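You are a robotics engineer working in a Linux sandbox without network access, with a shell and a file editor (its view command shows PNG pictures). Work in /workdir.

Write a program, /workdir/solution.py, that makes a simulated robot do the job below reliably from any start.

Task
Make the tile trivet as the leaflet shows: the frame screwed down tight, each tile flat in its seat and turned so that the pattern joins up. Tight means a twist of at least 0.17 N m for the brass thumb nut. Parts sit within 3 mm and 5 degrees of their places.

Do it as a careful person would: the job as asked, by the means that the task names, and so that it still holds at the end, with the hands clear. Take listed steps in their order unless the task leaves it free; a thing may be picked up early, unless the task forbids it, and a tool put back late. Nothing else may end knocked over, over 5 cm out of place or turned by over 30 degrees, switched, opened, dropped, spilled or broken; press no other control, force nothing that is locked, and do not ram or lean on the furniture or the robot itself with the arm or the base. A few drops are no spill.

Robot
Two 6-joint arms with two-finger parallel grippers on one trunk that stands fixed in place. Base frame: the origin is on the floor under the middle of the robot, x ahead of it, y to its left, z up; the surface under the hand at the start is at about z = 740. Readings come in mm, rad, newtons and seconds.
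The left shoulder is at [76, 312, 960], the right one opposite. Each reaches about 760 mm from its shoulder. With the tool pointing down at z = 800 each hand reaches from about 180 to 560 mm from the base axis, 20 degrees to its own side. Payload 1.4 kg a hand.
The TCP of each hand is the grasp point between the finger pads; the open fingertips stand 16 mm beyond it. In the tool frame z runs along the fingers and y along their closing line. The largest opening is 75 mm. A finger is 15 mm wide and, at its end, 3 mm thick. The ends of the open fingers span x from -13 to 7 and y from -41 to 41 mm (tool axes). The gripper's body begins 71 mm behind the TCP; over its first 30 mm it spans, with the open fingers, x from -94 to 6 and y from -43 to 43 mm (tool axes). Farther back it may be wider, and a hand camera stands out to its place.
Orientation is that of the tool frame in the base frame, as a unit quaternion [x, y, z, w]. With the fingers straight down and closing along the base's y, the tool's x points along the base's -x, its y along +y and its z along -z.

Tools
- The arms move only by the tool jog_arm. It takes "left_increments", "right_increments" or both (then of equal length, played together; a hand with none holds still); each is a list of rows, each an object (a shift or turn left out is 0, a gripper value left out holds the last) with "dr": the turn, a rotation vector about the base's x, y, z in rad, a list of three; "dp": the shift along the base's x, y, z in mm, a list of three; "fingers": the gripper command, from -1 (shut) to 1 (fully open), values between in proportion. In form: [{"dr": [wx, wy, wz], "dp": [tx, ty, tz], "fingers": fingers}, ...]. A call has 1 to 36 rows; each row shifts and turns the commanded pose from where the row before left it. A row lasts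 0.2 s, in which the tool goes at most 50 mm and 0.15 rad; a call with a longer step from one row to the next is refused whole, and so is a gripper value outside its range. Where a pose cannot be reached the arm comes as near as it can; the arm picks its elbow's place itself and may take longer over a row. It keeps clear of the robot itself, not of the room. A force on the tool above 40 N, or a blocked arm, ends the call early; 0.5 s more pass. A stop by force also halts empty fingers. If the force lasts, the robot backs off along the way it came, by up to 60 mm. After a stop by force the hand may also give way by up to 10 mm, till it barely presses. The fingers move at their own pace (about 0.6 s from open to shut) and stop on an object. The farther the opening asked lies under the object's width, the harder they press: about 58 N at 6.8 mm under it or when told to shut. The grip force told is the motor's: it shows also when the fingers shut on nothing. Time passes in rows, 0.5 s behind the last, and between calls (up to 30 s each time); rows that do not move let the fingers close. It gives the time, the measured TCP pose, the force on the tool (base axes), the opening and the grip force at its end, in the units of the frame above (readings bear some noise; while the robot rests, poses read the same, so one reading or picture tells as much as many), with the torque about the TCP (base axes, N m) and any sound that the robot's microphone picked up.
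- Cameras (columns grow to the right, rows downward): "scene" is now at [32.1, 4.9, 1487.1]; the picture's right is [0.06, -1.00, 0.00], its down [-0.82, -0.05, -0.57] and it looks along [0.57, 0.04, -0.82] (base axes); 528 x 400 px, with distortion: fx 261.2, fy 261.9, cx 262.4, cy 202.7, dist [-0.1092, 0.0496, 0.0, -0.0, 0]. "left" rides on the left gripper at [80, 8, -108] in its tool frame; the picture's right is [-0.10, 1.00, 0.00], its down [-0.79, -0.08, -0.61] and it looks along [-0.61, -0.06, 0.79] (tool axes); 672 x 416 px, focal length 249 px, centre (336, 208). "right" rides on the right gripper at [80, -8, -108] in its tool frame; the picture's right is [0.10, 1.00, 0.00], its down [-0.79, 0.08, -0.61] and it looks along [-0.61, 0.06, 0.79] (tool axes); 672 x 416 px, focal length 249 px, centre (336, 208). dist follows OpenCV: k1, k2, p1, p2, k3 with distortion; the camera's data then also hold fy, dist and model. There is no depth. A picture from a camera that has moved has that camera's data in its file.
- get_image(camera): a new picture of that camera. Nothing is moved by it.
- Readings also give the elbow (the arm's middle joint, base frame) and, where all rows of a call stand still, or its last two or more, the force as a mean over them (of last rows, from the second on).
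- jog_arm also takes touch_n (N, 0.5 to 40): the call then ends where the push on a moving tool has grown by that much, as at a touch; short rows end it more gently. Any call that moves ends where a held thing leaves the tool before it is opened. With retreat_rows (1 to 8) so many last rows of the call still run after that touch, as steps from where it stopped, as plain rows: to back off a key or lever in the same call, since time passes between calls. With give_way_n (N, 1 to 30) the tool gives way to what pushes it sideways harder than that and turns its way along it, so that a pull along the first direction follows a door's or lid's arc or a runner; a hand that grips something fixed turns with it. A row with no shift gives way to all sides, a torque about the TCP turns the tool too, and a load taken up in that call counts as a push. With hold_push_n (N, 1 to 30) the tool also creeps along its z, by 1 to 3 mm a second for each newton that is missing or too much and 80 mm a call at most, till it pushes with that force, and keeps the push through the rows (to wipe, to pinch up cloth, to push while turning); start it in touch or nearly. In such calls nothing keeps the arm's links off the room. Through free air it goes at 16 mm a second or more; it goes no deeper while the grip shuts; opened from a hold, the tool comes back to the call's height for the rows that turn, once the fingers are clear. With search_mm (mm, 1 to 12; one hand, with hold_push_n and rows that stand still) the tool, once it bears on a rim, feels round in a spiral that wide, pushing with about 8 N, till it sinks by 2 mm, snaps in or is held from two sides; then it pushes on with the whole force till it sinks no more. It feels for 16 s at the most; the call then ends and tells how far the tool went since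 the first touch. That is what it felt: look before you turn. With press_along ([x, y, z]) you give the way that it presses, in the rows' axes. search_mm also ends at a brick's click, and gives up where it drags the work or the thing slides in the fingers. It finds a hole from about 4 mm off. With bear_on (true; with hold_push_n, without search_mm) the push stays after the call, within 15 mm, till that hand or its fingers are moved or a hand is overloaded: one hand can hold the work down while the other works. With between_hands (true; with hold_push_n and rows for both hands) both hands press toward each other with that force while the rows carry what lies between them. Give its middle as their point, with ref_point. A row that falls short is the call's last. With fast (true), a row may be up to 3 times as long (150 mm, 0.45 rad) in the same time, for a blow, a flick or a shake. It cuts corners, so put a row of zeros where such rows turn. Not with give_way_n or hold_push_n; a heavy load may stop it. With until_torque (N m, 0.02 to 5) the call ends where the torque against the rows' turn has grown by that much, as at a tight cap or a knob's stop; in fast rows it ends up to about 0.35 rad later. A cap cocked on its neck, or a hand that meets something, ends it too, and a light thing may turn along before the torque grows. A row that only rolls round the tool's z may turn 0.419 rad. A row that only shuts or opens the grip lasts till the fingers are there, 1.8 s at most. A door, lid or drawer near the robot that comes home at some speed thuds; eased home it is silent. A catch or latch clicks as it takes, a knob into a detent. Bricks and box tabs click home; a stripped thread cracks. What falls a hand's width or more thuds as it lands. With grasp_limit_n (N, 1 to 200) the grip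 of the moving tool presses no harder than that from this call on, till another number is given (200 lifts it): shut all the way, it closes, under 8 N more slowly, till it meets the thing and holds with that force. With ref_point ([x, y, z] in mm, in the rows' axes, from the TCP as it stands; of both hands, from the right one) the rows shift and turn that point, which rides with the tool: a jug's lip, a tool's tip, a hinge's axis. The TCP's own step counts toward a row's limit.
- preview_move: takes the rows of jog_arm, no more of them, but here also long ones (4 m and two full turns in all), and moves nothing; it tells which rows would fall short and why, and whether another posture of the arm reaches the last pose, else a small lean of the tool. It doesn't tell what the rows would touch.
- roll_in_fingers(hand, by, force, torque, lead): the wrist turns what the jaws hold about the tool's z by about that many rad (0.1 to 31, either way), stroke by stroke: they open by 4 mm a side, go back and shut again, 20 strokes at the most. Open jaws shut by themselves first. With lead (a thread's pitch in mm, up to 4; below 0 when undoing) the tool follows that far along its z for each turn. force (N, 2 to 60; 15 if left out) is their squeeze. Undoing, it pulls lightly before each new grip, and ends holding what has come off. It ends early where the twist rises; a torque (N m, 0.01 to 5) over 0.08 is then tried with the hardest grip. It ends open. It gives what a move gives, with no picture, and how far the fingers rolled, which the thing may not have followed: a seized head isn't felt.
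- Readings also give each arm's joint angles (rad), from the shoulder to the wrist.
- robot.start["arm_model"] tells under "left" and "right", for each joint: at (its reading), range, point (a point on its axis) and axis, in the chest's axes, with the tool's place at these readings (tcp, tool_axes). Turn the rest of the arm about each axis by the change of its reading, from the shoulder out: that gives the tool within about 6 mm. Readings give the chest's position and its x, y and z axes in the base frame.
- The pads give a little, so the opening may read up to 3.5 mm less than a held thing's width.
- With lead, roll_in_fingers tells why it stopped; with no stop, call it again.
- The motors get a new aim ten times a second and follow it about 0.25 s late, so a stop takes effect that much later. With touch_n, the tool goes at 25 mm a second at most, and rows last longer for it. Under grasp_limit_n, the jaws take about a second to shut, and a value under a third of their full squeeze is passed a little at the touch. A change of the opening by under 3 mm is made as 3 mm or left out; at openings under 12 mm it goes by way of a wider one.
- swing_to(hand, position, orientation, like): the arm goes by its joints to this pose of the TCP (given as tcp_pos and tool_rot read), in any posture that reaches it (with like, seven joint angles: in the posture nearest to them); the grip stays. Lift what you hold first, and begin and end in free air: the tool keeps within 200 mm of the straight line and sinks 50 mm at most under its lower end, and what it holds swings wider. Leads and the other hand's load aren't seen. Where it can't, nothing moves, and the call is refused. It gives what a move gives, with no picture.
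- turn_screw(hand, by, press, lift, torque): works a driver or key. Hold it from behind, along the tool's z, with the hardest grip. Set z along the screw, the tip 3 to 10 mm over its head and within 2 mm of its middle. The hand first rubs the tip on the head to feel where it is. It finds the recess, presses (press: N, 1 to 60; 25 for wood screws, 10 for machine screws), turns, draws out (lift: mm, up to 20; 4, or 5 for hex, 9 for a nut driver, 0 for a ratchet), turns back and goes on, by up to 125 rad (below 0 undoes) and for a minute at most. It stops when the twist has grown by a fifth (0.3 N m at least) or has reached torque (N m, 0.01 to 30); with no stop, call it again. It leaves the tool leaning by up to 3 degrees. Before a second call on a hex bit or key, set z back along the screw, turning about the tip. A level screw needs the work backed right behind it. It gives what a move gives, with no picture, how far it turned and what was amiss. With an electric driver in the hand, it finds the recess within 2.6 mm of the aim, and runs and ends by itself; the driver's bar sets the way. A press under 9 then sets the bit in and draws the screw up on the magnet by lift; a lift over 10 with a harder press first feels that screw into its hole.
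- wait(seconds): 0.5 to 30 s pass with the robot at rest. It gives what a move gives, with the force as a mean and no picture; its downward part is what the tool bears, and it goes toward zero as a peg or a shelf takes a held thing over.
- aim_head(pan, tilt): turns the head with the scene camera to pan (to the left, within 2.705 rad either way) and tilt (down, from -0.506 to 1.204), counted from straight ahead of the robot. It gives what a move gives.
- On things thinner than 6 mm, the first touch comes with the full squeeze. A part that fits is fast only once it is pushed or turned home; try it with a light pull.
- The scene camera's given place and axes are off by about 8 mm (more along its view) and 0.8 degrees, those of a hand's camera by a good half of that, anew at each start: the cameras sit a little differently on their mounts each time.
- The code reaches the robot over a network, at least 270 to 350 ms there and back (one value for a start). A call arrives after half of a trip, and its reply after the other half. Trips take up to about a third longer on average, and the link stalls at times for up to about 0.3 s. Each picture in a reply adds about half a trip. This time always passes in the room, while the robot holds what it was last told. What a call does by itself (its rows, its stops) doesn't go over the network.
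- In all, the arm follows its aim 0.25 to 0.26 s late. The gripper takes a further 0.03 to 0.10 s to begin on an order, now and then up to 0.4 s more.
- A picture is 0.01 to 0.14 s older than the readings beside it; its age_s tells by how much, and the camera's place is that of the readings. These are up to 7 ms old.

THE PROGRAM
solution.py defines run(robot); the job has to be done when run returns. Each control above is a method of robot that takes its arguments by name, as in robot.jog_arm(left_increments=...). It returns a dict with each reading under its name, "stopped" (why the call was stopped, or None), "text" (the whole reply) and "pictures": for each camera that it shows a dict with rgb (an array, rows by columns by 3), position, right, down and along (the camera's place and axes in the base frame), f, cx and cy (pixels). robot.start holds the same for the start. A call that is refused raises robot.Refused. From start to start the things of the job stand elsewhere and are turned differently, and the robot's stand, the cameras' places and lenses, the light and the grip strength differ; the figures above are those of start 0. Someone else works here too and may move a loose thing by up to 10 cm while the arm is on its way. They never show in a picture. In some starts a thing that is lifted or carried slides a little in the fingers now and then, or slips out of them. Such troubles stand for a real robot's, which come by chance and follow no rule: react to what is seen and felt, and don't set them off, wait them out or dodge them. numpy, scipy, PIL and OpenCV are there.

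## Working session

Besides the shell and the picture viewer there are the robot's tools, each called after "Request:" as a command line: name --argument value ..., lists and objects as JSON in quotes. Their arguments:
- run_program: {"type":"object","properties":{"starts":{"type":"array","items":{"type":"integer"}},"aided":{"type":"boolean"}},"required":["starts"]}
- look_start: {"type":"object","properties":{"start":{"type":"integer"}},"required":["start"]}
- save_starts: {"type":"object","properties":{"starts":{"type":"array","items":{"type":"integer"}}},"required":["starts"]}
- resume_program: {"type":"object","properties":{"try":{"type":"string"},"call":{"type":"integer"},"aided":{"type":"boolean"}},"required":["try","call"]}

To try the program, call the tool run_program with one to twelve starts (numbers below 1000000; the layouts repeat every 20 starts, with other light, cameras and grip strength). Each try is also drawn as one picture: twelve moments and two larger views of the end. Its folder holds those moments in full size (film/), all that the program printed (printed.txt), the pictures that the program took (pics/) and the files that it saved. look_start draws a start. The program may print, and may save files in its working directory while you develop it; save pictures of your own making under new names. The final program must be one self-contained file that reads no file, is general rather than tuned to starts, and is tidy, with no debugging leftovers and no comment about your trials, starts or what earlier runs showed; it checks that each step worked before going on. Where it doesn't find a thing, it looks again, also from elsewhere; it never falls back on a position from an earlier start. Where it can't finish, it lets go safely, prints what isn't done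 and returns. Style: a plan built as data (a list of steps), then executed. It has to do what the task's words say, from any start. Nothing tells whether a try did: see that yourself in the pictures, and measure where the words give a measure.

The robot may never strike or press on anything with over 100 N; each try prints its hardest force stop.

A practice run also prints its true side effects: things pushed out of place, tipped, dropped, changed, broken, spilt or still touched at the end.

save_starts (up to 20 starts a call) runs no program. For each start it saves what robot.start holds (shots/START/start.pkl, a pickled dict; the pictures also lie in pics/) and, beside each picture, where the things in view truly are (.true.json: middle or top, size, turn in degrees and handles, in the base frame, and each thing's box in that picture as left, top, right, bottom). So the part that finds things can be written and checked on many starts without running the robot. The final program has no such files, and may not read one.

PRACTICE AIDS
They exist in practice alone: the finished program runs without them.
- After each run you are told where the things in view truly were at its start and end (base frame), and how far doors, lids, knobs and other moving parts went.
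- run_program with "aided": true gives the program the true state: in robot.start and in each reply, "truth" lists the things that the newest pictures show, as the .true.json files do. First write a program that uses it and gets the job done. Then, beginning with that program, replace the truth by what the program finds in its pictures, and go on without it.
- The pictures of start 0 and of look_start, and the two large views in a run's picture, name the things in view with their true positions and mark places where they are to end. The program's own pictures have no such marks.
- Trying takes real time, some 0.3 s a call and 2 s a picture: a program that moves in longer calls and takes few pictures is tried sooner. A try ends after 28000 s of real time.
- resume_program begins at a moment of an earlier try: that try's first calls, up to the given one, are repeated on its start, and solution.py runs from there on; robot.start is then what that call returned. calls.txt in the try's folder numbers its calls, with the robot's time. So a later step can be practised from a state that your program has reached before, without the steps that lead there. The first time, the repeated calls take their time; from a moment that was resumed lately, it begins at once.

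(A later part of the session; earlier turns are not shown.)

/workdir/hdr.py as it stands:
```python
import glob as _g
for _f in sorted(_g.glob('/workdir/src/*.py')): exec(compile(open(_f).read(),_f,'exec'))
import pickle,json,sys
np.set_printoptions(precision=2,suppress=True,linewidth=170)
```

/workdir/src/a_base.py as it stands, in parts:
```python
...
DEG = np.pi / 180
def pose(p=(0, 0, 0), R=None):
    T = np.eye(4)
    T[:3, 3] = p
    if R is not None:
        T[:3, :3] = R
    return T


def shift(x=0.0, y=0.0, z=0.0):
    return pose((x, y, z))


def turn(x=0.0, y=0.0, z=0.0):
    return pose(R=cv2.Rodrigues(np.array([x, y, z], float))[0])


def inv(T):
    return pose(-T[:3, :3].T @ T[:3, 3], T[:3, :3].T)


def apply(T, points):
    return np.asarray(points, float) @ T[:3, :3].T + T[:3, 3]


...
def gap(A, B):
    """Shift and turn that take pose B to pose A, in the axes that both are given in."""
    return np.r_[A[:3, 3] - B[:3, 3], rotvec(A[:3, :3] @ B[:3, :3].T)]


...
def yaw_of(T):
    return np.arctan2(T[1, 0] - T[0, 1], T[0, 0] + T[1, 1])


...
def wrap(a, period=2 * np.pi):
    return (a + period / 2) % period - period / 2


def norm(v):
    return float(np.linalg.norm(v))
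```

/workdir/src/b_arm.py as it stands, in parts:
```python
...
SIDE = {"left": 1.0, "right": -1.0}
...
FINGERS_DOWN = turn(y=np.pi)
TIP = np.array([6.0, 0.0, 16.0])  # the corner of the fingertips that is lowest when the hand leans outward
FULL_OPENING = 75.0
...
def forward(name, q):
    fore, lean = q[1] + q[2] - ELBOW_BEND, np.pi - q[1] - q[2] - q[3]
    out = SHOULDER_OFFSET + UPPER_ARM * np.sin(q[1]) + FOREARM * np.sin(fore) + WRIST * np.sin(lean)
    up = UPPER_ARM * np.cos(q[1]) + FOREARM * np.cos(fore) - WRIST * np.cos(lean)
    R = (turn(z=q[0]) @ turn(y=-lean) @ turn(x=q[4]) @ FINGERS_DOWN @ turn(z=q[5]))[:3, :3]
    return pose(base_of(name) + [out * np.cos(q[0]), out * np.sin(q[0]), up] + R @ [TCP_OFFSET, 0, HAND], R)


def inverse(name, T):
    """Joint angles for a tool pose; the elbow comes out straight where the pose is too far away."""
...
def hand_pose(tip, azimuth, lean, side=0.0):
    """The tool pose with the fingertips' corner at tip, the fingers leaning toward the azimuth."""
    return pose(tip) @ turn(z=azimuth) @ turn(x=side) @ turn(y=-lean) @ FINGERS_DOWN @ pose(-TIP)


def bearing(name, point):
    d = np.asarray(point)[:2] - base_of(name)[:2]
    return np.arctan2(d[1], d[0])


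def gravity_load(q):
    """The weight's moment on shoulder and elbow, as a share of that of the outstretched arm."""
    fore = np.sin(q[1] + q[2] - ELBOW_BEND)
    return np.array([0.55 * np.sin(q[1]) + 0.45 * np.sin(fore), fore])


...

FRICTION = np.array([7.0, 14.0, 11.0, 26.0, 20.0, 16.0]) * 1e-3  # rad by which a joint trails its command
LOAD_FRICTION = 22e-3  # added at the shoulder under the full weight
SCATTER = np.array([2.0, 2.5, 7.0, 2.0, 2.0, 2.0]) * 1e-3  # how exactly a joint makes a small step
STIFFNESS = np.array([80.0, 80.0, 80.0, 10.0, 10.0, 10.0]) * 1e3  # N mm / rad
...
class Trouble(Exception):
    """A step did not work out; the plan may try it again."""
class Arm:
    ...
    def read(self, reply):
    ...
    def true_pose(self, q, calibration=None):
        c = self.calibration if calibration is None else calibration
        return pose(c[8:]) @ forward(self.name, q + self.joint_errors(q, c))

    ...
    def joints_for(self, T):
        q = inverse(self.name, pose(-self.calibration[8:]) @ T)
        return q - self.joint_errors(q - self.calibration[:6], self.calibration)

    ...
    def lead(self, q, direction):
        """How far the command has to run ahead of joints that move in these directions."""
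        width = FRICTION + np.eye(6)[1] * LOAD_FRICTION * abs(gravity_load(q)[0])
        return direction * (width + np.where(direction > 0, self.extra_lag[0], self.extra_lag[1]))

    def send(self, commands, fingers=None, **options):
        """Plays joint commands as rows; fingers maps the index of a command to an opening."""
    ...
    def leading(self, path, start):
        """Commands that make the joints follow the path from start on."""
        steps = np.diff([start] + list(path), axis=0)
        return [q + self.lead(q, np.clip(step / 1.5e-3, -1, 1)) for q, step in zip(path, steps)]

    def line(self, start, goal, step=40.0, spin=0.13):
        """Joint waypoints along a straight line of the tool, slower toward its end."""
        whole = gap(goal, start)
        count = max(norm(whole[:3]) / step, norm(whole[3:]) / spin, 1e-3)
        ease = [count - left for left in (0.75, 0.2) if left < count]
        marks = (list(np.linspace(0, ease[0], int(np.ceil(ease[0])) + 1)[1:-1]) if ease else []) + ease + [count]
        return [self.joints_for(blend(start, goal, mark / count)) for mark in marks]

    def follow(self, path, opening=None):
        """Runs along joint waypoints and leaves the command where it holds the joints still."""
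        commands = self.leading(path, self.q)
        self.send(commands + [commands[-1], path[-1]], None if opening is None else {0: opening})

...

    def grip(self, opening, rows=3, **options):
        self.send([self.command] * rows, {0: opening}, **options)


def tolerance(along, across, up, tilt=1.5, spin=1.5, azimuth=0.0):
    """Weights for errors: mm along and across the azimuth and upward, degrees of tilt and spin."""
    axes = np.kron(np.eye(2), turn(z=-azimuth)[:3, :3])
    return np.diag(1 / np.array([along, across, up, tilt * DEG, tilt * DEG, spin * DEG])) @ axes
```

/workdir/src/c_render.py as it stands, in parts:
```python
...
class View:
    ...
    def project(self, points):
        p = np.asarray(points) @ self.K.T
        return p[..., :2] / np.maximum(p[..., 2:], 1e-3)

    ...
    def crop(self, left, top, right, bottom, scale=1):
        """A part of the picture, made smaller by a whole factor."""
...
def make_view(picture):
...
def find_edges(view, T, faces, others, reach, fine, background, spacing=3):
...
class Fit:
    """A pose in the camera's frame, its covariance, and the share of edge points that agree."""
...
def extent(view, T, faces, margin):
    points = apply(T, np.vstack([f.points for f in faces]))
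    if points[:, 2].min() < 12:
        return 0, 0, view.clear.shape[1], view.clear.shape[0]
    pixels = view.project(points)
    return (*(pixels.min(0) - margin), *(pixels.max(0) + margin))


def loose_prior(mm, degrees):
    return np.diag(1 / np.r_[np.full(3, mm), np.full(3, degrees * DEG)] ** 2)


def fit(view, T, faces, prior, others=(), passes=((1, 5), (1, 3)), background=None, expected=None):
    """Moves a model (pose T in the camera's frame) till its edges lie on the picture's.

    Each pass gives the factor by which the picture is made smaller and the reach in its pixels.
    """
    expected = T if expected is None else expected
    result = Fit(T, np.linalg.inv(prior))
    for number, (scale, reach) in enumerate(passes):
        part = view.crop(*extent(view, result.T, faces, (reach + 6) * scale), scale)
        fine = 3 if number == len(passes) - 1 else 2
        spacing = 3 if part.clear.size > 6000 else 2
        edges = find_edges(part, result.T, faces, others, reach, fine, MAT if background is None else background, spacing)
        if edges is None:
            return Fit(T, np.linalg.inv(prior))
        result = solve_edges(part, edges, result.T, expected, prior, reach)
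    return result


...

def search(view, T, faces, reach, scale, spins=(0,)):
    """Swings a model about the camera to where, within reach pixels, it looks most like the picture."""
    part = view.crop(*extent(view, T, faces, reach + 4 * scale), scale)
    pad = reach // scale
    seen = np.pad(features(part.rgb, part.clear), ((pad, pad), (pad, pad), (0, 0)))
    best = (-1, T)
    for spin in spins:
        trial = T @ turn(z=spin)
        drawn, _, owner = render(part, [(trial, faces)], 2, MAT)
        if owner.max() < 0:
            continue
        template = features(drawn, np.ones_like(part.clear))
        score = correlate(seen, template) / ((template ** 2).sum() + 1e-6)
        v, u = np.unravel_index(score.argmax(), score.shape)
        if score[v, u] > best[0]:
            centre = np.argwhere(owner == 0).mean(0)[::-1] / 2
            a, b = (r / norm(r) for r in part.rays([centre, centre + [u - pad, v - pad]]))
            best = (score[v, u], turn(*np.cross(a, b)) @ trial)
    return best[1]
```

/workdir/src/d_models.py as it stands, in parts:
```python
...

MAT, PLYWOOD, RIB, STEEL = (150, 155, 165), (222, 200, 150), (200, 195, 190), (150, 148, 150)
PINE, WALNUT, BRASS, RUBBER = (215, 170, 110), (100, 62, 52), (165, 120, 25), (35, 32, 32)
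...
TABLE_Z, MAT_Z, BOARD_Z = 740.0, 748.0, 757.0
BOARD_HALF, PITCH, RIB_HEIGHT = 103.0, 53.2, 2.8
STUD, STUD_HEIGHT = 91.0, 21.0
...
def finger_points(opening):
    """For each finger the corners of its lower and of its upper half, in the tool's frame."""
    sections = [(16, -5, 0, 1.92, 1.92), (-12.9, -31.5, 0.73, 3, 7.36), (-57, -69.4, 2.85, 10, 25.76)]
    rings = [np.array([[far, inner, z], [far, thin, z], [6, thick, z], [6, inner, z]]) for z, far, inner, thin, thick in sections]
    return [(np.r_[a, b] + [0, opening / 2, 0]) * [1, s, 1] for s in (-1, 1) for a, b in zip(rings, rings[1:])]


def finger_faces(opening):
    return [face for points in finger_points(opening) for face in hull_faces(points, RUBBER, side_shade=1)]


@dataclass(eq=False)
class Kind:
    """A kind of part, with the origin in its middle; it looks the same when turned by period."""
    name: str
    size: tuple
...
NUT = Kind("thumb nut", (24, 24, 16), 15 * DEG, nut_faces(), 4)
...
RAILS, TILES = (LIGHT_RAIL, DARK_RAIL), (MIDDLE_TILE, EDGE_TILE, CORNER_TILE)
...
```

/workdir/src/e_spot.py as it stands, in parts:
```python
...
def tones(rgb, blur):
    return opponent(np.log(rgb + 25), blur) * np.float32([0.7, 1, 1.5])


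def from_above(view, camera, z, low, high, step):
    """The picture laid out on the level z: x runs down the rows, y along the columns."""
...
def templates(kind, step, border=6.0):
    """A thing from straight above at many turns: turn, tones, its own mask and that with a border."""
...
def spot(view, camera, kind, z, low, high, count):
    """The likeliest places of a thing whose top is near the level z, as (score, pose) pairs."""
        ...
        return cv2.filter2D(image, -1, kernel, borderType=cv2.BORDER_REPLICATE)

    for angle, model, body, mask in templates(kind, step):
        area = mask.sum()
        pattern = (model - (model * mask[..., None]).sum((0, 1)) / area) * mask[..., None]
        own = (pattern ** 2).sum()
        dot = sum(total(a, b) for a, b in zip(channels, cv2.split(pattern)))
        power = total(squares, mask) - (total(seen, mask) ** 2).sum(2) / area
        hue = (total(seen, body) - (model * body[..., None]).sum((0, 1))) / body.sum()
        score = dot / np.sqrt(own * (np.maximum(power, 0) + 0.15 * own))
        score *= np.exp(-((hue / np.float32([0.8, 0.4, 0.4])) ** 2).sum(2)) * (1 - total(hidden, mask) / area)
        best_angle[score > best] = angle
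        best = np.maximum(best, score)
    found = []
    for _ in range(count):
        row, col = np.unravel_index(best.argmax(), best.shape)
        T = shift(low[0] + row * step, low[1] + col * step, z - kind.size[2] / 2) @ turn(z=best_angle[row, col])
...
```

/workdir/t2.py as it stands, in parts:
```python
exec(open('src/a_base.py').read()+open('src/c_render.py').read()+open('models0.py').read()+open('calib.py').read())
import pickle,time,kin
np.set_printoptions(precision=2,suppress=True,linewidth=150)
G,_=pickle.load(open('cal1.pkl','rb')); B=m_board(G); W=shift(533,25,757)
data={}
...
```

```bash
cd /workdir; cat > t.py <<'E'
exec(open('hdr.py').read())
K={'light frame rail':LIGHT_RAIL,'dark frame rail':DARK_RAIL,'middle tile':MIDDLE_TILE,'edge tile':EDGE_TILE,'corner tile':CORNER_TILE,'brass thumb nut':NUT}
def hues(v,C,th,out):
    for t in th:
        k=K.get(t['name']); 
        if k is None or t['tilt']: continue
        c=np.array(t['centre']); r=np.array(k.size[:2])/2+25
        z=c[2]+k.size[2]/2
        sc,T=spot(v,C,k,z,c[:2]-r.max(),c[:2]+r.max(),1)[0]
        if sc<.3: continue
        step=3. if k in RAILS else 2.
        a,model,body,mask=min(templates(k,step),key=lambda m:abs(wrap(m[0]-yaw_of(T)))); n=len(body)//2
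        rgb,cl=from_above(v,C,z,T[:2,3]-n*step,T[:2,3]+(n+.5)*step,step)
        if cl[body>0].mean()<.95: continue
        out.setdefault(k.name,[]).append((tones(rgb,.7)-model)[body>0].mean(0))
out={}
for s in range(0,20,2):
    st=pickle.load(open(f'shots/{s}/start.pkl','rb')); v=make_view(st['pictures']['scene'])
    th=json.load(open(f'shots/{s}/pics/000_scene.true.json'))['things']
    b=spot(v,v.camera,BOARD,757,(300,-400),(800,400),2)
    yb=max(t['centre'][1] for t in th if 'light' in t['name'])+168
    hues(v,shift(533-b[0][1][0,3],yb-b[0][1][1,3])@v.camera,th,out)
for k,a in out.items(): print('scene',k,len(a),np.mean(a,0),np.std(a,0))
out={}
L=pickle.load(open('runs/005_start20/log.pkl','rb')); print(type(L),len(L),[type(x) for x in L[0]] if not isinstance(L[0],dict) else L[0].keys())
E
python3 t.py
```

```text
scene light rail 20 [-0.01 -0.06 -0.04] [0.06 0.03 0.01]
scene dark rail 18 [ 0.03 -0.04  0.05] [0.05 0.03 0.01]
scene middle tile 7 [ 0.02  0.05 -0.14] [0.07 0.02 0.02]
scene edge tile 26 [ 0.05 -0.14 -0.16] [0.05 0.04 0.02]
scene corner tile 26 [ 0.08  0.08 -0.04] [0.06 0.02 0.01]
scene thumb nut 27 [-0.06 -0.17 -0.19] [0.09 0.05 0.03]
<class 'list'> 73 [<class 'str'>, <class 'dict'>, <class 'dict'>]
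```

```bash
cd /workdir; cat > t.py <<'E'
exec(open('hdr.py').read())
L=pickle.load(open('runs/005_start20/log.pkl','rb'))
print([(i,l[0],list(l[2].get('pictures',{}).keys())) for i,l in enumerate(L) if l[2].get('pictures')][:30])
G,views=pickle.load(open('cal1.pkl','rb'))
ims=[]
print(len(views),[type(x) for x in views[0]])
acc=np.zeros((440,1000,3));n=np.zeros((440,1000,1))
import sys
for z,name in((-9,'a'),(-2,'b')):
  acc*=0;n*=0
  for it in views:
    v,T=it[:2]
    C=inv(T)
    rgb,cl=from_above(v,C,z,(-200,-500),(240,500),1.)
    X,Y=np.meshgrid(np.arange(-200,240),np.arange(-500,500),indexing='ij')
    w=cl/(np.hypot(np.hypot(X-C[0,3],Y-C[1,3]),C[2,3])/C[2,3])**8/C[2,3]**0
    acc+=rgb*w[...,None]; n+=w[...,None]
  im=(acc/(n+1e-12)).clip(0,255).astype(np.uint8)[...,::-1].copy()
  for x in range(-200,240,50): cv2.putText(im,str(x),(0,x+204),0,.4,(0,0,255)); cv2.line(im,(30,x+200),(45,x+200),(0,0,255))
  for y in range(-450,500,50): cv2.putText(im,str(y),(y+490,12),0,.35,(0,0,255)); cv2.line(im,(y+500,15),(y+500,30),(0,0,255))
  ims.append(im)
cv2.imwrite('v/a.png',np.vstack(ims))
E
python3 t.py
```

```text
[(4, 'get_image', ['left']), (8, 'get_image', ['left']), (12, 'get_image', ['left']), (16, 'get_image', ['left']), (20, 'get_image', ['left']), (24, 'get_image', ['left']), (28, 'get_image', ['left']), (32, 'get_image', ['left']), (36, 'get_image', ['left']), (40, 'get_image', ['left']), (46, 'get_image', ['right']), (50, 'get_image', ['right']), (54, 'get_image', ['right']), (58, 'get_image', ['right']), (62, 'get_image', ['right']), (66, 'get_image', ['right']), (70, 'get_image', ['right']), (72, 'get_image', ['scene'])]
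24 [<class 'list'>, <class 'list'>]Traceback (most recent call last):
  File "/workdir/t.py", line 13, in <module>
    C=inv(T)
  File "/workdir/src/a_base.py", line 35, in inv
    return pose(-T[:3, :3].T @ T[:3, 3], T[:3, :3].T)
                 ~^^^^^^^^
TypeError: list indices must be integers or slices, not tuple
```

View /workdir/v/a.png

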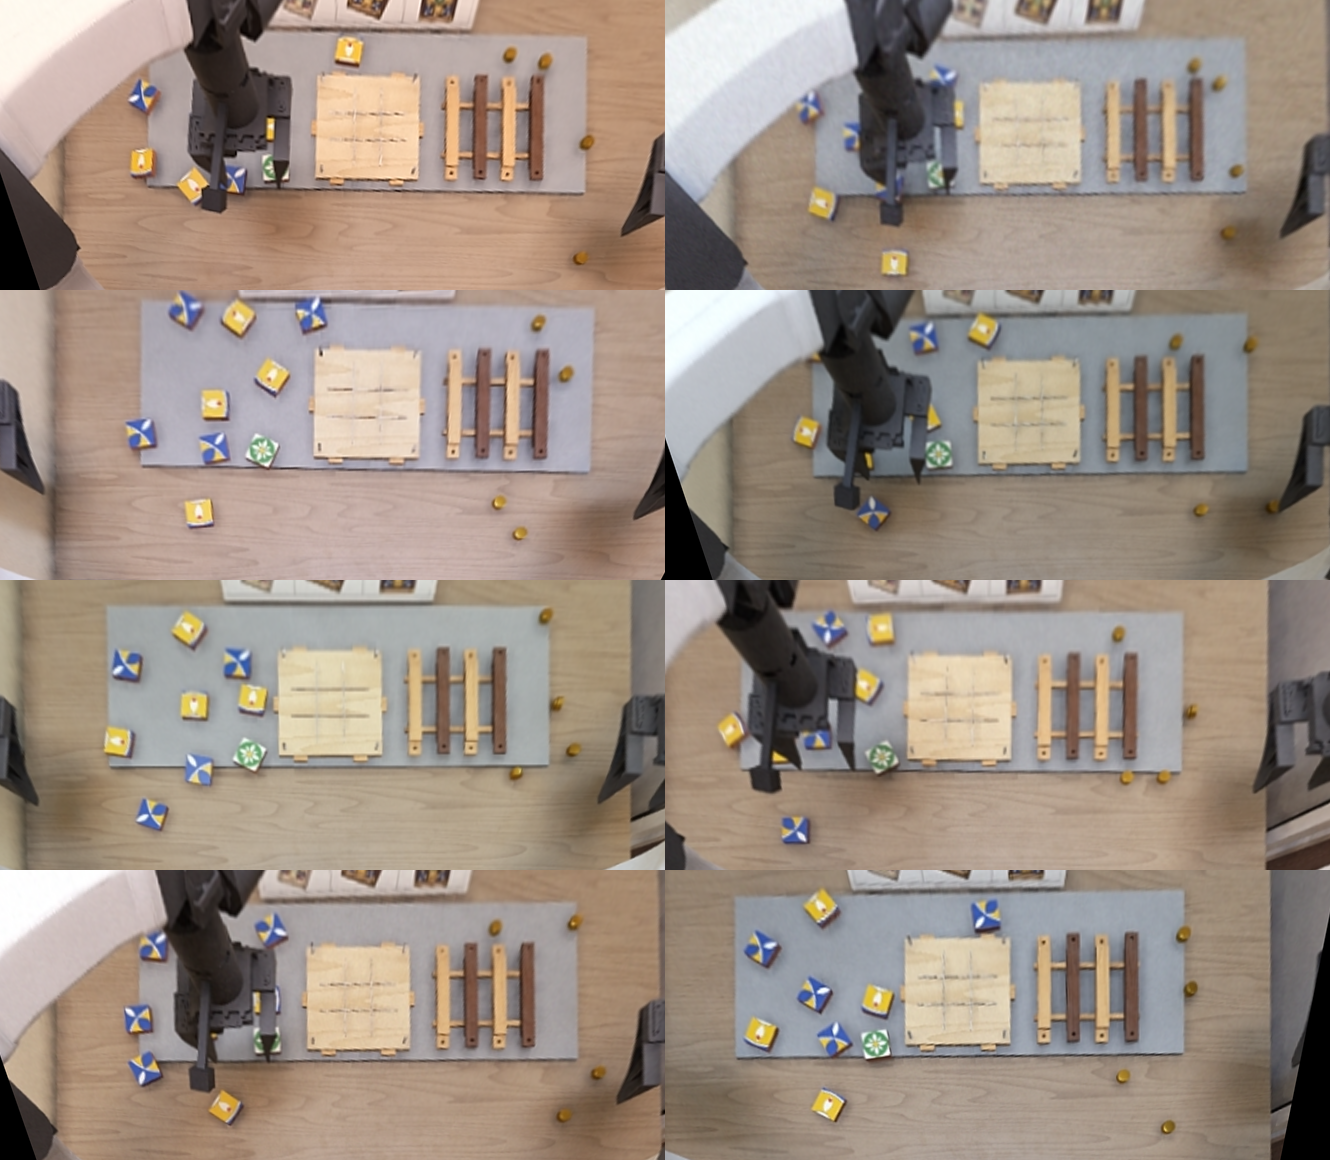

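```bash
cd /workdir
cat > t.py <<'E'
exec(open('hdr.py').read())
G,views=pickle.load(open('cal1.pkl','rb'))
print([type(x) for x in views[0]],[type(x) for x in views[0][0]],[type(x) for x in views[0][1]])
E
python3 t.py
```

```text
[<class 'list'>, <class 'list'>] [<class '__main__.View'>, <class 'numpy.ndarray'>] [<class 'dict'>, <class 'dict'>, <class 'dict'>, <class 'dict'>, <class 'dict'>, <class 'dict'>, <class 'dict'>, <class 'dict'>, <class 'dict'>, <class 'dict'>, <class 'dict'>, <class 'dict'>, <class 'dict'>, <class 'dict'>, <class 'dict'>, <class 'dict'>]
```

```bash
cd /workdir; cat > t.py <<'E'
exec(open('hdr.py').read())
G,views=pickle.load(open('cal1.pkl','rb'))
ims=[]
for z in(-9,-2):
  acc=np.zeros((440,1000,3));n=np.zeros((440,1000,1))
  for it in views:
    v,T=it[0]
    C=inv(T)
    rgb,cl=from_above(v,C,z,(-200,-500),(240,500),1.)
    X,Y=np.meshgrid(np.arange(-200,240),np.arange(-500,500),indexing='ij')
    w=cl/(np.hypot(np.hypot(X-C[0,3],Y-C[1,3]),C[2,3])/C[2,3])**12
    acc+=rgb*w[...,None]; n+=w[...,None]
  im=(acc/(n+1e-18)).clip(0,255).astype(np.uint8)[...,::-1].copy()
  for x in range(-200,240,50): cv2.putText(im,str(x),(0,x+204),0,.4,(0,0,255)); cv2.line(im,(30,x+200),(45,x+200),(0,0,255))
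  for y in range(-450,500,50): cv2.putText(im,str(y),(y+490,12),0,.35,(0,0,255)); cv2.line(im,(y+500,15),(y+500,30),(0,0,255))
  ims.append(im)
cv2.imwrite('v/c.png',np.vstack(ims))
E
python3 t.py && echo ok
```

```text
ok
```

View /workdir/v/c.png

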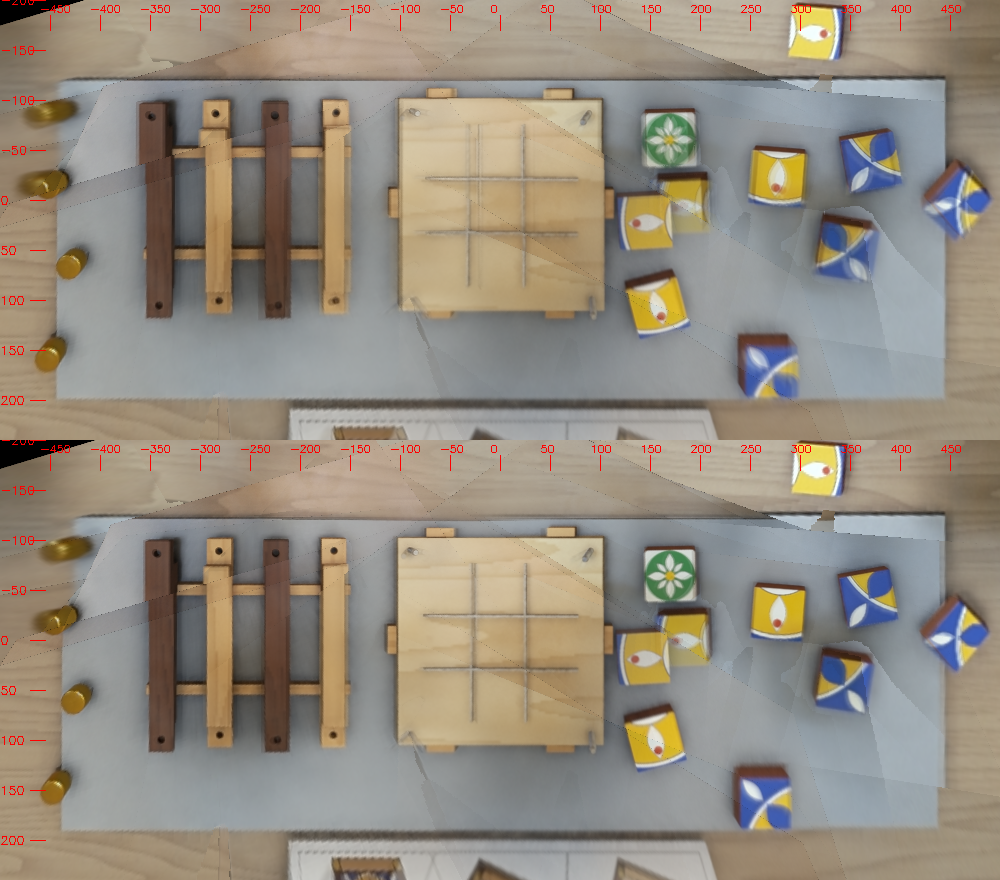

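```bash
cd /workdir; python3 - <<'E'
s=open('src/b_arm.py').read()
s=s.replace('''FRICTION = np.array([7.0, 14.0, 11.0, 26.0, 20.0, 16.0]) * 1e-3  # rad by which a joint trails its command
LOAD_FRICTION = 22e-3  # added at the shoulder under the full weight
''','''FRICTION = np.array([[5.5, 8, 14, 22, 17, 13], [5.5, 11, 19, 22, 17, 13]]) * 1e-3  # rad trailed, going up and down
LOAD_FRICTION = np.outer([28e-3, 36e-3], np.eye(6)[1])  # added at the shoulder under the full weight
RUNNING_FRICTION = np.array([3, 0, 0, 5, 3, 7]) * 1e-3  # added in long moves
''')
s=s.replace('''        width = FRICTION + np.eye(6)[1] * LOAD_FRICTION * abs(gravity_load(q)[0])
        return direction * (width + np.where(direction > 0, self.extra_lag[0], self.extra_lag[1]))
''','''        width = FRICTION + LOAD_FRICTION * abs(gravity_load(q)[0]) + self.extra_lag
        return direction * np.where(direction > 0, width[0], width[1])
''')
s=s.replace('''        steps = np.diff([start] + list(path), axis=0)
        return [q + self.lead(q, np.clip(step / 1.5e-3, -1, 1)) for q, step in zip(path, steps)]
''','''        steps = np.diff([start] + list(path), axis=0)
        running = RUNNING_FRICTION * np.clip(np.abs(steps).sum(0) / 0.05, 0, 1)
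        directions = np.clip(steps / 1.5e-3, -1, 1)
        return [q + self.lead(q, direction) + running * direction for q, direction in zip(path, directions)]
''')
s=s.replace('''    def grip(self, opening, rows=3, **options):
        self.send([self.command] * rows, {0: opening}, **options)


def tolerance(along, across, up, tilt=1.5, spin=1.5, azimuth=0.0):
    """Weights for errors: mm along and across the azimuth and upward, degrees of tilt and spin."""
    axes = np.kron(np.eye(2), turn(z=-azimuth)[:3, :3])
    return np.diag(1 / np.array([along, across, up, tilt * DEG, tilt * DEG, spin * DEG])) @ axes
''','''    def set_fingers(self, opening, rows=3, **options):
        self.send([self.command] * rows, {0: opening}, **options)


def tolerance(frame, mm, degrees):
    """Weights for errors, from what is allowed along and about the axes of a frame."""
    return np.diag(1 / np.r_[mm, np.array(degrees) * DEG]) @ np.kron(np.eye(2), frame[:3, :3].T)
''')
open('src/b_arm.py','w').write(s)
s=open('src/d_models.py').read()
s=s.replace('''SIGNS =''','''MAT_X, MAT_Y = (-121, 200), (-444, 444)  # from the base's middle, as are the two battens of the rack
BATTENS_X, BATTENS_Y, BATTEN_TOP = ((-55, -45), (45, 55)), (-354, -150), 755.0
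SIGNS =''')
open('src/d_models.py','w').write(s)
s=open('src/c_render.py').read()
s=s.replace('''    expected = T if expected is None else expected
    result = Fit(T, np.linalg.inv(prior))
    for number, (scale, reach) in enumerate(passes):
        part = view.crop(*extent(view, result.T, faces, (reach + 6) * scale), scale)
        fine = 3 if number == len(passes) - 1 else 2
        spacing = 3 if part.clear.size > 6000 else 2
        edges = find_edges(part, result.T, faces, others, reach, fine, MAT if background is None else background, spacing)
''','''    expected = T if expected is None else expected
    result = Fit(T, np.linalg.inv(prior))
    for number, (scale, reach) in enumerate(passes):
        part = view.crop(*extent(view, result.T, faces, (reach + 6) * scale), scale)
        fine = 3 if number == len(passes) - 1 else 2
        spacing = 3 if part.clear.size > 6000 else 2
        carried = result.T @ inv(T)
        around = list(others) + [(carried @ place, shape) for place, shape in fixed_to_it]
        edges = find_edges(part, result.T, faces, around, reach, fine, background, spacing)
''')
s=s.replace("def fit(view, T, faces, prior, others=(), passes=((1, 5), (1, 3)), background=None, expected=None):","def fit(view, T, faces, prior, passes, others=(), fixed_to_it=(), background=MAT, expected=None):")
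s=s.replace("def search(view, T, faces, reach, scale, spins=(0,)):","def search(view, T, faces, reach, scale, spins=(0,), background=MAT):").replace("[(trial, faces)], 2, MAT)","[(trial, faces)], 2, background)")
s=s.replace('''

@dataclass
class Face:''','''
MAT, WOOD = (150, 155, 165), (170, 145, 115)


@dataclass
class Face:''',1)
open('src/c_render.py','w').write(s)
s=open('src/d_models.py').read()
s=s.replace("MAT, PLYWOOD, RIB, STEEL = (150, 155, 165), (222","PLYWOOD, RIB, STEEL = (222")
open('src/d_models.py','w').write(s)
s=open('src/e_spot.py').read()
s=s.replace("hue = (total(seen, body) - (model","hue = (total(seen, body) - 0.92 * (model").replace("(model * body[..., None]).sum((0, 1))) / body.sum()","(model * body[..., None]).sum((0, 1))) / body.sum()")
s=s.replace("(total(seen, body) - 0.92 * (model * body[..., None]).sum((0, 1))) / body.sum()","(total(seen, body) - (model * body[..., None]).sum((0, 1)) * np.float32([1, 0.88, 0.7])) / body.sum()")
open('src/e_spot.py','w').write(s)
E
cat > src/f_hand.py <<'E'

# ---------------------------------------------------------------- a hand with its camera

SAFE_Z = 805.0  # clear of everything on the bench
CAMERA_AT, CAMERA_RADIUS = np.array([83.0, 0.0, -112.0]), 18.0
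BODY_ROW = 270  # from this row on a hand's picture shows the gripper's body
COARSE, FINE = ((2, 6), (1, 5), (1, 3)), ((1, 4), (1, 3))


def hand_points(opening):
    """Points on the fingers' lower edges and the gripper's body, and last the camera's middle."""
    z = np.array([16, 13, 10, 6, 2, -4, -12.9])
    share = (16 - z) / 28.9
    near = np.c_[6 + 0 * z, 1.92 + 5.44 * share, z]
    far = np.c_[-5 - 26.5 * share, 1.92 + 1.1 * share, z]
    outer = np.r_[near, far, [[0.5, 1.92, 16], [6, 16, -35], [6, 26, -57], [-69, 10, -57]]]
    one = np.r_[outer, outer[:15] * [1, 0, 1]] + [0, opening / 2, 0]
    return np.r_[one, one * [1, -1, 1], [CAMERA_AT]]


def corners_of(kind):
    return np.array(list(itertools.product((-0.5, 0.5), repeat=3))) * kind.size


def prior_in(frame, mm, degrees):
    """The information on a pose that is known so well along and about the axes of a frame."""
    weight = tolerance(frame, mm, degrees)
    return weight.T @ weight


class Hand(Arm):
    """An arm that sees: it knows where its camera sits and where the part in its fingers is."""

    def __init__(self, robot, name):
        super().__init__(robot, name)
        self.mount = inv(forward(name, self.q)) @ make_view(robot.start["pictures"][name]).camera
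        self.sightings = []  # (joints, fit of the base)
        self.held, self.hold = None, None  # the part, and its pose in the tool's frame

    def picture(self):
        view = make_view(self.robot.get_image(camera=self.name)["pictures"][self.name])
        view.camera = self.tool @ self.mount
        view.clear[BODY_ROW:] = False
        return view

    def look(self):
        """A picture with the fingers masked out."""
        view = self.picture()
        fingers = np.zeros(view.clear.shape, np.uint8)
        for points in finger_points(self.opening):
            outline = cv2.convexHull(np.float32(view.project(apply(inv(self.mount), points))))
            cv2.fillConvexPoly(fingers, np.int32(np.rint(outline)), 1)
        view.clear &= cv2.dilate(fingers, np.ones((3, 3))) == 0
        return view

    def find_mount(self):
        """Finds the camera's true place from where it sees the open fingers."""
        view, faces = self.picture(), finger_faces(self.opening)
        nominal = inv(self.mount)
        found = fit(view, search(view, nominal, faces, 24, 2), faces, loose_prior(5, 0.5), COARSE, expected=nominal)
        if found.agree < 0.6:
            raise Trouble(f"the {self.name} camera does not show the fingers clearly")
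        self.mount = inv(found.T)

    def calibrate(self, board):
        """Fits the arm's own errors to the sightings of the base."""
        spread = np.r_[np.full(6, 0.03), 0.02, 0.02, 20, 20, 4, np.full(3, 0.004)]
        slack = np.diag(np.r_[np.full(3, 1.0), np.full(3, 0.003)] ** 2)
        weights = [np.linalg.cholesky(np.linalg.inv(found.cov + slack)).T for _, found in self.sightings]

        def mount_for(c):
            return pose(TIP) @ turn(*c[11:]) @ pose(-TIP) @ self.mount

        def errors(x):
            c = x * spread
            return np.concatenate([x] + [weight @ gap(inv(self.true_pose(q, c[:11]) @ mount_for(c)) @ board, found.T)
                                         for weight, (q, found) in zip(weights, self.sightings)])

        best = least_squares(errors, np.zeros(14), loss="soft_l1", f_scale=2).x * spread
        self.calibration = best[:11]
        return mount_for(best)

    def lowest(self, T):
        """The height of the lowest point of the hand and its load at a tool pose."""
        heights = apply(T, hand_points(self.opening))[:, 2]
        heights[-1] -= CAMERA_RADIUS
        if self.held:
            heights = np.r_[heights, apply(T @ self.hold, corners_of(self.held.kind))[:, 2]]
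        return heights.min()

    def raised(self, T):
        return shift(z=max(0.0, SAFE_Z - self.lowest(T))) @ T

    def reach(self, goal, opening=None, step=12.0):
        self.follow(self.line(self.tool, goal, step), opening)

    def travel(self, goal, opening=None):
        """Up, across above everything on the bench, and down to the goal."""
        start = self.tool
        above_start, above_goal = self.raised(start), self.raised(goal)
        first, last = self.joints_for(above_start), self.joints_for(above_goal)
        count = int(max(np.abs(last - first) / [0.07, 0.07, 0.07, 0.12, 0.12, 0.12])) + 2
        shares = (1 - np.cos(np.linspace(0, np.pi, count + 1)[1:])) / 4 + np.linspace(0, 0.5, count + 1)[1:]
        across = [self.joints_for(self.raised(self.true_pose(first + (last - first) * share))) for share in shares]
        up = self.line(start, above_start, 20) if above_start[2, 3] > start[2, 3] else []
        down = self.line(above_goal, goal, 15) if above_goal[2, 3] > goal[2, 3] else []
        self.follow(up + across + down, opening, len(up))

    def park(self):
        goal = hand_pose((250, 470 * SIDE[self.name], 940), 0, 0)
        if norm(gap(goal, self.tool)[:3]) > 25:
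            self.travel(goal, None if self.held else FULL_OPENING)
E
python3 - <<'E'
s=open('/workdir/src/b_arm.py').read()
s=s.replace('''    def follow(self, path, opening=None):''','''    def follow(self, path, opening=None, opening_at=0):''').replace("None if opening is None else {0: opening})","None if opening is None else {opening_at: opening})")
open('/workdir/src/b_arm.py','w').write(s)
E
cat > src/g_route.py <<'E'

# ---------------------------------------------------------------- choosing hands, grips and routes


@dataclass(eq=False)
class Part:
    """A part and its pose as last seen; seat is where it has been fitted."""
    kind: Kind
    T: np.ndarray
    seat: object = None
    failures: int = 0


@dataclass(eq=False)
class Seat:
    """Where a part belongs, in the base's frame, and the height at which it begins to enter."""
    name: str
    kind: Kind
    T: np.ndarray
    entry: float


@dataclass(eq=False)
class Grip:
    """The tool's pose in a part's frame; a rough grip is not square and only good for fetching."""
    tool: np.ndarray
    width: float
    cost: float
    rough: bool = False

    @property
    def opening(self):
        return min(self.width + 14, FULL_OPENING)


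@functools.cache
def grips_for(kind):
    """The ways to hold a part, leaving out those that its symmetry repeats."""
    made = []

    def add(azimuth, lean, side, back, height, cost=0.0, rough=False):
        tip = (-back - 6 * max(0, 1 - lean / 45), 0, height - kind.size[2] / 2)
        tool = turn(z=azimuth * DEG) @ hand_pose(tip, 0, lean * DEG, side * DEG)
        width = kind.size[1] * np.cos(side * DEG) + abs(side) / 10
        cost += ((lean - 12) / 25) ** 2 + abs(side) / 4
        made.append(Grip(tool, 68.0 if rough else width, cost, rough))

    if kind in RAILS:
        for lean, side, back in itertools.product((10, 22, 34, 44), (0, 8, -8, 14, -14, 19, -19, 24, -24), (27, 52)):
            if side == 0 or back < 40:
                add(0, lean, side, back, 2.5 + abs(side) / 24, back / 50)
    elif kind is NUT:
        for lean, back in ((0, 0), (12, 0), (24, 0), (33, 0), (40, 0), (46, 0), (48, 4)):
            add(0, lean, 0, back, 5.5, back / 2)
    else:
        for azimuth in range(0, round(kind.period / DEG), 90):
            for lean, back, height in itertools.product((0, 12, 24, 33, 40, 46), (0, 10), (3.5, 7.5)):
                add(azimuth, lean, 0, back, height, back / 8 + (height > 5) * 0.7)
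            for skew, lean, back in itertools.product((0, 15, 30, 45, 60, 75), (40, 49), (8, 19)):
                add(azimuth + skew, lean, 0, back, 4, 3 + back / 8, rough=True)
    return made


class Obstacles:
    """Boxes, given as (pose, half sizes), that a hand has to stay clear of."""

    def __init__(self, boxes):
        self.inverse = np.array([inv(T) for T, _ in boxes])
        self.half = np.array([half for _, half in boxes], float)

    def distances(self, points):
        local = np.einsum("nij,pj->npi", self.inverse[:, :3, :3], points) + self.inverse[:, None, :3, 3]
        beyond = np.abs(local) - self.half[:, None]
        return (np.linalg.norm(np.maximum(beyond, 0), axis=2) + np.minimum(beyond.max(2), 0)).min(0)

    def clearance(self, tool, opening):
        distances = self.distances(apply(tool, hand_points(opening)))
        return min(distances[:-1].min(), distances[-1] - CAMERA_RADIUS)


def fixture_boxes(board):
    def block(xs, ys, top):
        return board @ shift(np.mean(xs), np.mean(ys), top - BOARD_Z - 50), (np.ptp(xs) / 2, np.ptp(ys) / 2, 50)

    whole, half, jig = (-1000, 1000), (-BOARD_HALF, BOARD_HALF), (-BOARD_HALF - 10, BOARD_HALF + 10)
    boxes = [block(whole, whole, TABLE_Z), block(MAT_X, MAT_Y, MAT_Z), block(half, half, BOARD_Z),
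             block(jig, (-74, 74), MAT_Z + 6), block((-14, 14), jig, MAT_Z + 6)]
    for a, b in SIGNS:
        boxes.append(block((a * STUD - 4, a * STUD + 4), (b * STUD - 4, b * STUD + 4), BOARD_Z + STUD_HEIGHT))
    return boxes + [block(xs, BATTENS_Y, BATTEN_TOP) for xs in BATTENS_X]


def part_box(part):
    margin = 0 if part.seat else 2.5
    return part.T, np.array(part.kind.size) / 2 + [margin, margin, margin / 2]


def reach_cost(hand, tool):
    """Nothing in a comfortable posture, more near the joints' ends, infinite beyond them."""
    margin = hand.margin(tool)
    return np.inf if margin < 0.01 else 4 * max(0.0, 1 - margin / 0.35) ** 2


def twins(kind, T):
    return [T @ turn(z=angle) for angle in np.arange(0, 2 * np.pi - 1e-6, kind.period)]


def drop_height(obstacles, tool, grip):
    """How far above its seat a part has to be let go for the opening fingers to stay clear."""
    return next((lift for lift in np.arange(0, 8, 0.5)
                 if obstacles.clearance(shift(z=lift) @ tool, grip.width + 5) > 0.7), np.inf)


def stroke_ends(hand, nut, tool):
    """How far the hand can swing about a nut's axis from a pose: back, and in the screwing sense."""
    ends = []
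    for sense in (1, -1):
        angle = 0
        while angle < 110 and hand.margin(nut @ turn(z=sense * (angle + 10) * DEG) @ inv(nut) @ tool) > 0.06:
            angle += 10
        ends.append(angle * DEG)
    return ends


@dataclass
class Options:
    """For each hand and grip the cost of holding a part at a place, and the part's pose that is meant."""
    cost: np.ndarray
    poses: dict


def options(hands, kind, T, obstacles, seated=False):
    grips = grips_for(kind)
    found = Options(np.full((len(hands), len(grips)), np.inf), {})
    for (h, hand), (g, grip), place in itertools.product(enumerate(hands), enumerate(grips), twins(kind, T)):
        tool = place @ grip.tool
        if seated and grip.rough or np.cos(yaw_of(tool @ FINGERS_DOWN) - bearing(hand.name, tool[:, 3])) < -0.5:
            continue
        cost = reach_cost(hand, tool)
        if cost >= found.cost[h, g]:
            continue
        if not seated:
            clearance = obstacles.clearance(tool, grip.opening)
            cost += np.inf if clearance < 0.8 else max(0.0, 2.5 - clearance)
        elif kind is NUT:
            stroke = stroke_ends(hand, place, tool)[1]
            cost += np.inf if stroke < 35 * DEG else max(0.0, 2 - stroke)
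        else:
            cost += drop_height(obstacles, tool, grip) * 0.6
        cost += 0.1 * (1 - np.cos(yaw_of(tool @ FINGERS_DOWN) - bearing(hand.name, tool[:, 3])))
        if cost < found.cost[h, g]:
            found.cost[h, g], found.poses[h, g] = cost, place
    return found


@dataclass
class Move:
    """One carry: take the part at start, and bring it to end, which may be its seat."""
    cost: float
    hand: Hand = None
    grip: Grip = None
    start: np.ndarray = None
    end: np.ndarray = None
    final: bool = False


def best_move(hands, kind, here, there):
    grips = grips_for(kind)
    total = here.cost + there.cost + [grip.cost for grip in grips] + 3
    h, g = np.unravel_index(total.argmin(), total.shape)
    if not np.isfinite(total[h, g]):
        return Move(np.inf)
    return Move(total[h, g], hands[h], grips[g], here.poses[h, g], there.poses[h, g])


def first_move(hands, kind, here, seat, stops):
    """The first carry of the cheapest way to a seat, with up to two changes of grip on the table."""
    direct = best_move(hands, kind, here, seat)
    direct.final = True
    if direct.cost < 9:
        return direct
    stops = stops()
    last = [best_move(hands, kind, stop, seat).cost for stop in stops]
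    moves = [direct]
    for stop, rest in zip(stops, last):
        move = best_move(hands, kind, here, stop)
        move.cost += min([rest] + [best_move(hands, kind, stop, other).cost + cost for other, cost in zip(stops, last)])
        moves.append(move)
    return min(moves, key=lambda move: move.cost)
E
```

```text
(no output)
```

```bash
cd /workdir; cat > src/h_plan.py <<'E'

# ---------------------------------------------------------------- the seats

def rail_seat(name, kind, x, y):
    return Seat(name, kind, shift(x * STUD, y * STUD, 5.5) @ turn(z=abs(x) * np.pi / 2), STUD_HEIGHT - 5.5 * abs(y))


def nut_seat(name, x, y):
    return Seat(name, NUT, shift(x * STUD, y * STUD, 19), STUD_HEIGHT - 11)


def tile_seat(name, x, y):
    kind = TILES[abs(x) + abs(y)]
    outward = np.arctan2(y, x) - (np.pi / 4 if kind is CORNER_TILE else 0)
    return Seat(name, kind, shift(x * PITCH, y * PITCH, 6) @ turn(z=outward), RIB_HEIGHT if kind is MIDDLE_TILE else 12)


SEATS = [
    rail_seat("far rail", LIGHT_RAIL, 1, 0), rail_seat("near rail", LIGHT_RAIL, -1, 0),
    rail_seat("left rail", DARK_RAIL, 0, 1), rail_seat("right rail", DARK_RAIL, 0, -1),
    nut_seat("far left nut", 1, 1), nut_seat("far right nut", 1, -1),
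    nut_seat("near left nut", -1, 1), nut_seat("near right nut", -1, -1),
    tile_seat("middle tile", 0, 0),
    tile_seat("far tile", 1, 0), tile_seat("left tile", 0, 1), tile_seat("right tile", 0, -1), tile_seat("near tile", -1, 0),
    tile_seat("far left tile", 1, 1), tile_seat("far right tile", 1, -1),
    tile_seat("near left tile", -1, 1), tile_seat("near right tile", -1, -1),
]
E
cat > t.py <<'E'
exec(open('hdr.py').read())
import time,glob
K={'light frame rail':LIGHT_RAIL,'dark frame rail':DARK_RAIL,'middle tile':MIDDLE_TILE,'edge tile':EDGE_TILE,'corner tile':CORNER_TILE,'brass thumb nut':NUT}
class R: pass
def desc(m):
    if m.hand is None: return 'NONE'
    t=m.grip.tool; d=t@FINGERS_DOWN
    side=np.arcsin(t[2,1])/DEG; lean=np.arctan2(-t[2,0],-t[2,2])/DEG
    return f"{m.hand.name[0]}{lean:.0f}"+(f"/{side:.0f}" if abs(side)>1 else '')+('r' if m.grip.rough else '')+('' if m.final else '>')+f"({m.cost:.0f})"
for s in map(int,sys.argv[1:]):
    r=R(); r.start=pickle.load(open(f'shots/{s}/start.pkl','rb'))
    hands=[Hand(r,n) for n in SIDE]
    th={}
    for f in glob.glob(f'shots/{s}/pics/*.true.json'):
        for t in json.load(open(f))['things']: th[(t['name'],tuple(t['centre']))]=t
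    parts=[Part(K[t['name']],pose(np.array(t['centre'])+[0,0,.5*(K[t['name']] in RAILS)+3*(t['tilt']>0)])@turn(z=(t['yaw']+90*(t['name']=='edge tile'))*DEG)) for t in th.values()]
    B=shift(533,max(p.T[1,3] for p in parts if p.kind is LIGHT_RAIL)+168,757)
    def obs(skip): return Obstacles(fixture_boxes(B)+[part_box(p) for p in parts if p is not skip])
    t0=time.time(); o=f'{s} yb{B[1,3]:.0f} '
    for p in parts:
        if not np.isfinite(options(hands,p.kind,p.T,obs(p)).cost).any(): o+=f' UNREACH {p.kind.name} {p.T[:2,3]}'
    for seat in SEATS:
        k=seat.kind; S=options(hands,k,B@seat.T,obs(None),True)
        free=[p for p in parts if p.kind is k and not p.seat]
        if not free: continue
        @functools.cache
        def stops(): return [options(hands,k,shift(330,y,740+k.size[2]/2)@turn(z=a),obs(None)) for y in (-60,60) for a in np.arange(0,k.period-1e-6,np.pi/4)]
        ms=[(first_move(hands,k,options(hands,k,p.T,obs(p)),S,stops),p) for p in free]
        m,p=min(ms,key=lambda a:a[0].cost); o+=' |'+desc(m)
        for i in range(3):
            if m.final or m.hand is None: break
            p.T=m.end; m=first_move(hands,k,options(hands,k,p.T,obs(p)),S,stops); o+=desc(m)
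        p.T=B@seat.T; p.seat=seat
    print(o,'%.0fs'%(time.time()-t0),flush=True)
E
(python3 t.py 0 1 5 7 > o1.txt &  python3 t.py 9 16 17 18 10 > o2.txt; wait); cat o1.txt o2.txt
```

```text
0 yb25  |r44/-14(11) |r10(4) |r34(5) |r10(4) |r12>(7)l33(4) |r40(5) |r33(4) |l24(3) |l33(4) |l12(4) |l33(4) |l12(4) |l24(7) |l40(8) |l12(7) |l40(8) 12s
1 yb-75  |r22/-14(9) |r10(4) |r22(4) |r10(4) |r46(6) |r33(4) |r40(4) |r24(3) |l46(5) |l33(4) |r46(6) |NONE |l40(8) |r40(9) |l24(7) |l40(8) 16s
5 yb-75  |r22/-14(9) |r10(4) |r22(4) |r10(4) |r46(6) |r33(4) |r12(3) |r24(3) |l46(5) |l33(4) |r46(8) |l49r>(13)r12(3) |l40(8) |r46(9) |l46(9) |l40(8) 19s
7 yb-75  |r22/-14(9) |r10(4) |r22(4) |r10(4) |r46(6) |r33(4) |r12(3) |r24(3) |l46(5) |l33(4) |l12>(6)r12(3) |l46>(8)l24(3) |l40(8) |l12>(10)r24(7) |l46>(12)r12(7) |l49r>(18)r12(7) 19s
9 yb-75  |r22/-14(9) |r10(4) |r22(4) |r10(4) |r46(6) |r33(4) |r12(3) |r24(3) |r40(4) |l33(8) |l12>(6)r12(3) |l49r>(14)r12(3) |l40(9) |l12>(10)r24(7) |l33>(11)r12(7) |l46(9) 18s
16 yb75  |l44/8(9) |r10(4) |l44(6) |r22(4) |l33(4) |r40(5) |r33(5) |l12(3) |l24(3) |l12(3) |l33>(7)l24(3) |l12(3) |l24(7) |l33(8) |l46(10) |l46(9) 17s
17 yb75  |l44/8(9) |r10(4) |l44(6) |r22(4) |l40(4) |r40(5) |r33(5) |l12(3) |l24(3) |l12(3) |l12>(7)l24(3) |l46(5) |l24(7) |l33(8) |l33(8) |NONE 17s
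18 yb25  |r44/-14(11) |r10(4) |r34(5) |r10(4) |l33(4) |r40(5) |r40(5) |l24(3) |l33(4) |l12(3) |l33(4) |l46>(9)l12(3) |l24(9) |l40(8) |l12(7) |l40(9) 14s
10 yb-25  |r34/-14(9) |r10(4) |r34(4) |r10(4) |l40(5) |r33(4) |r33(4) |l33(4) |l12>(7)r33(4) |l24(3) |l40(8) |l40(4) |l33(8) |l12>(10)r24(7) |l33(8) |l33(8) 12s
```

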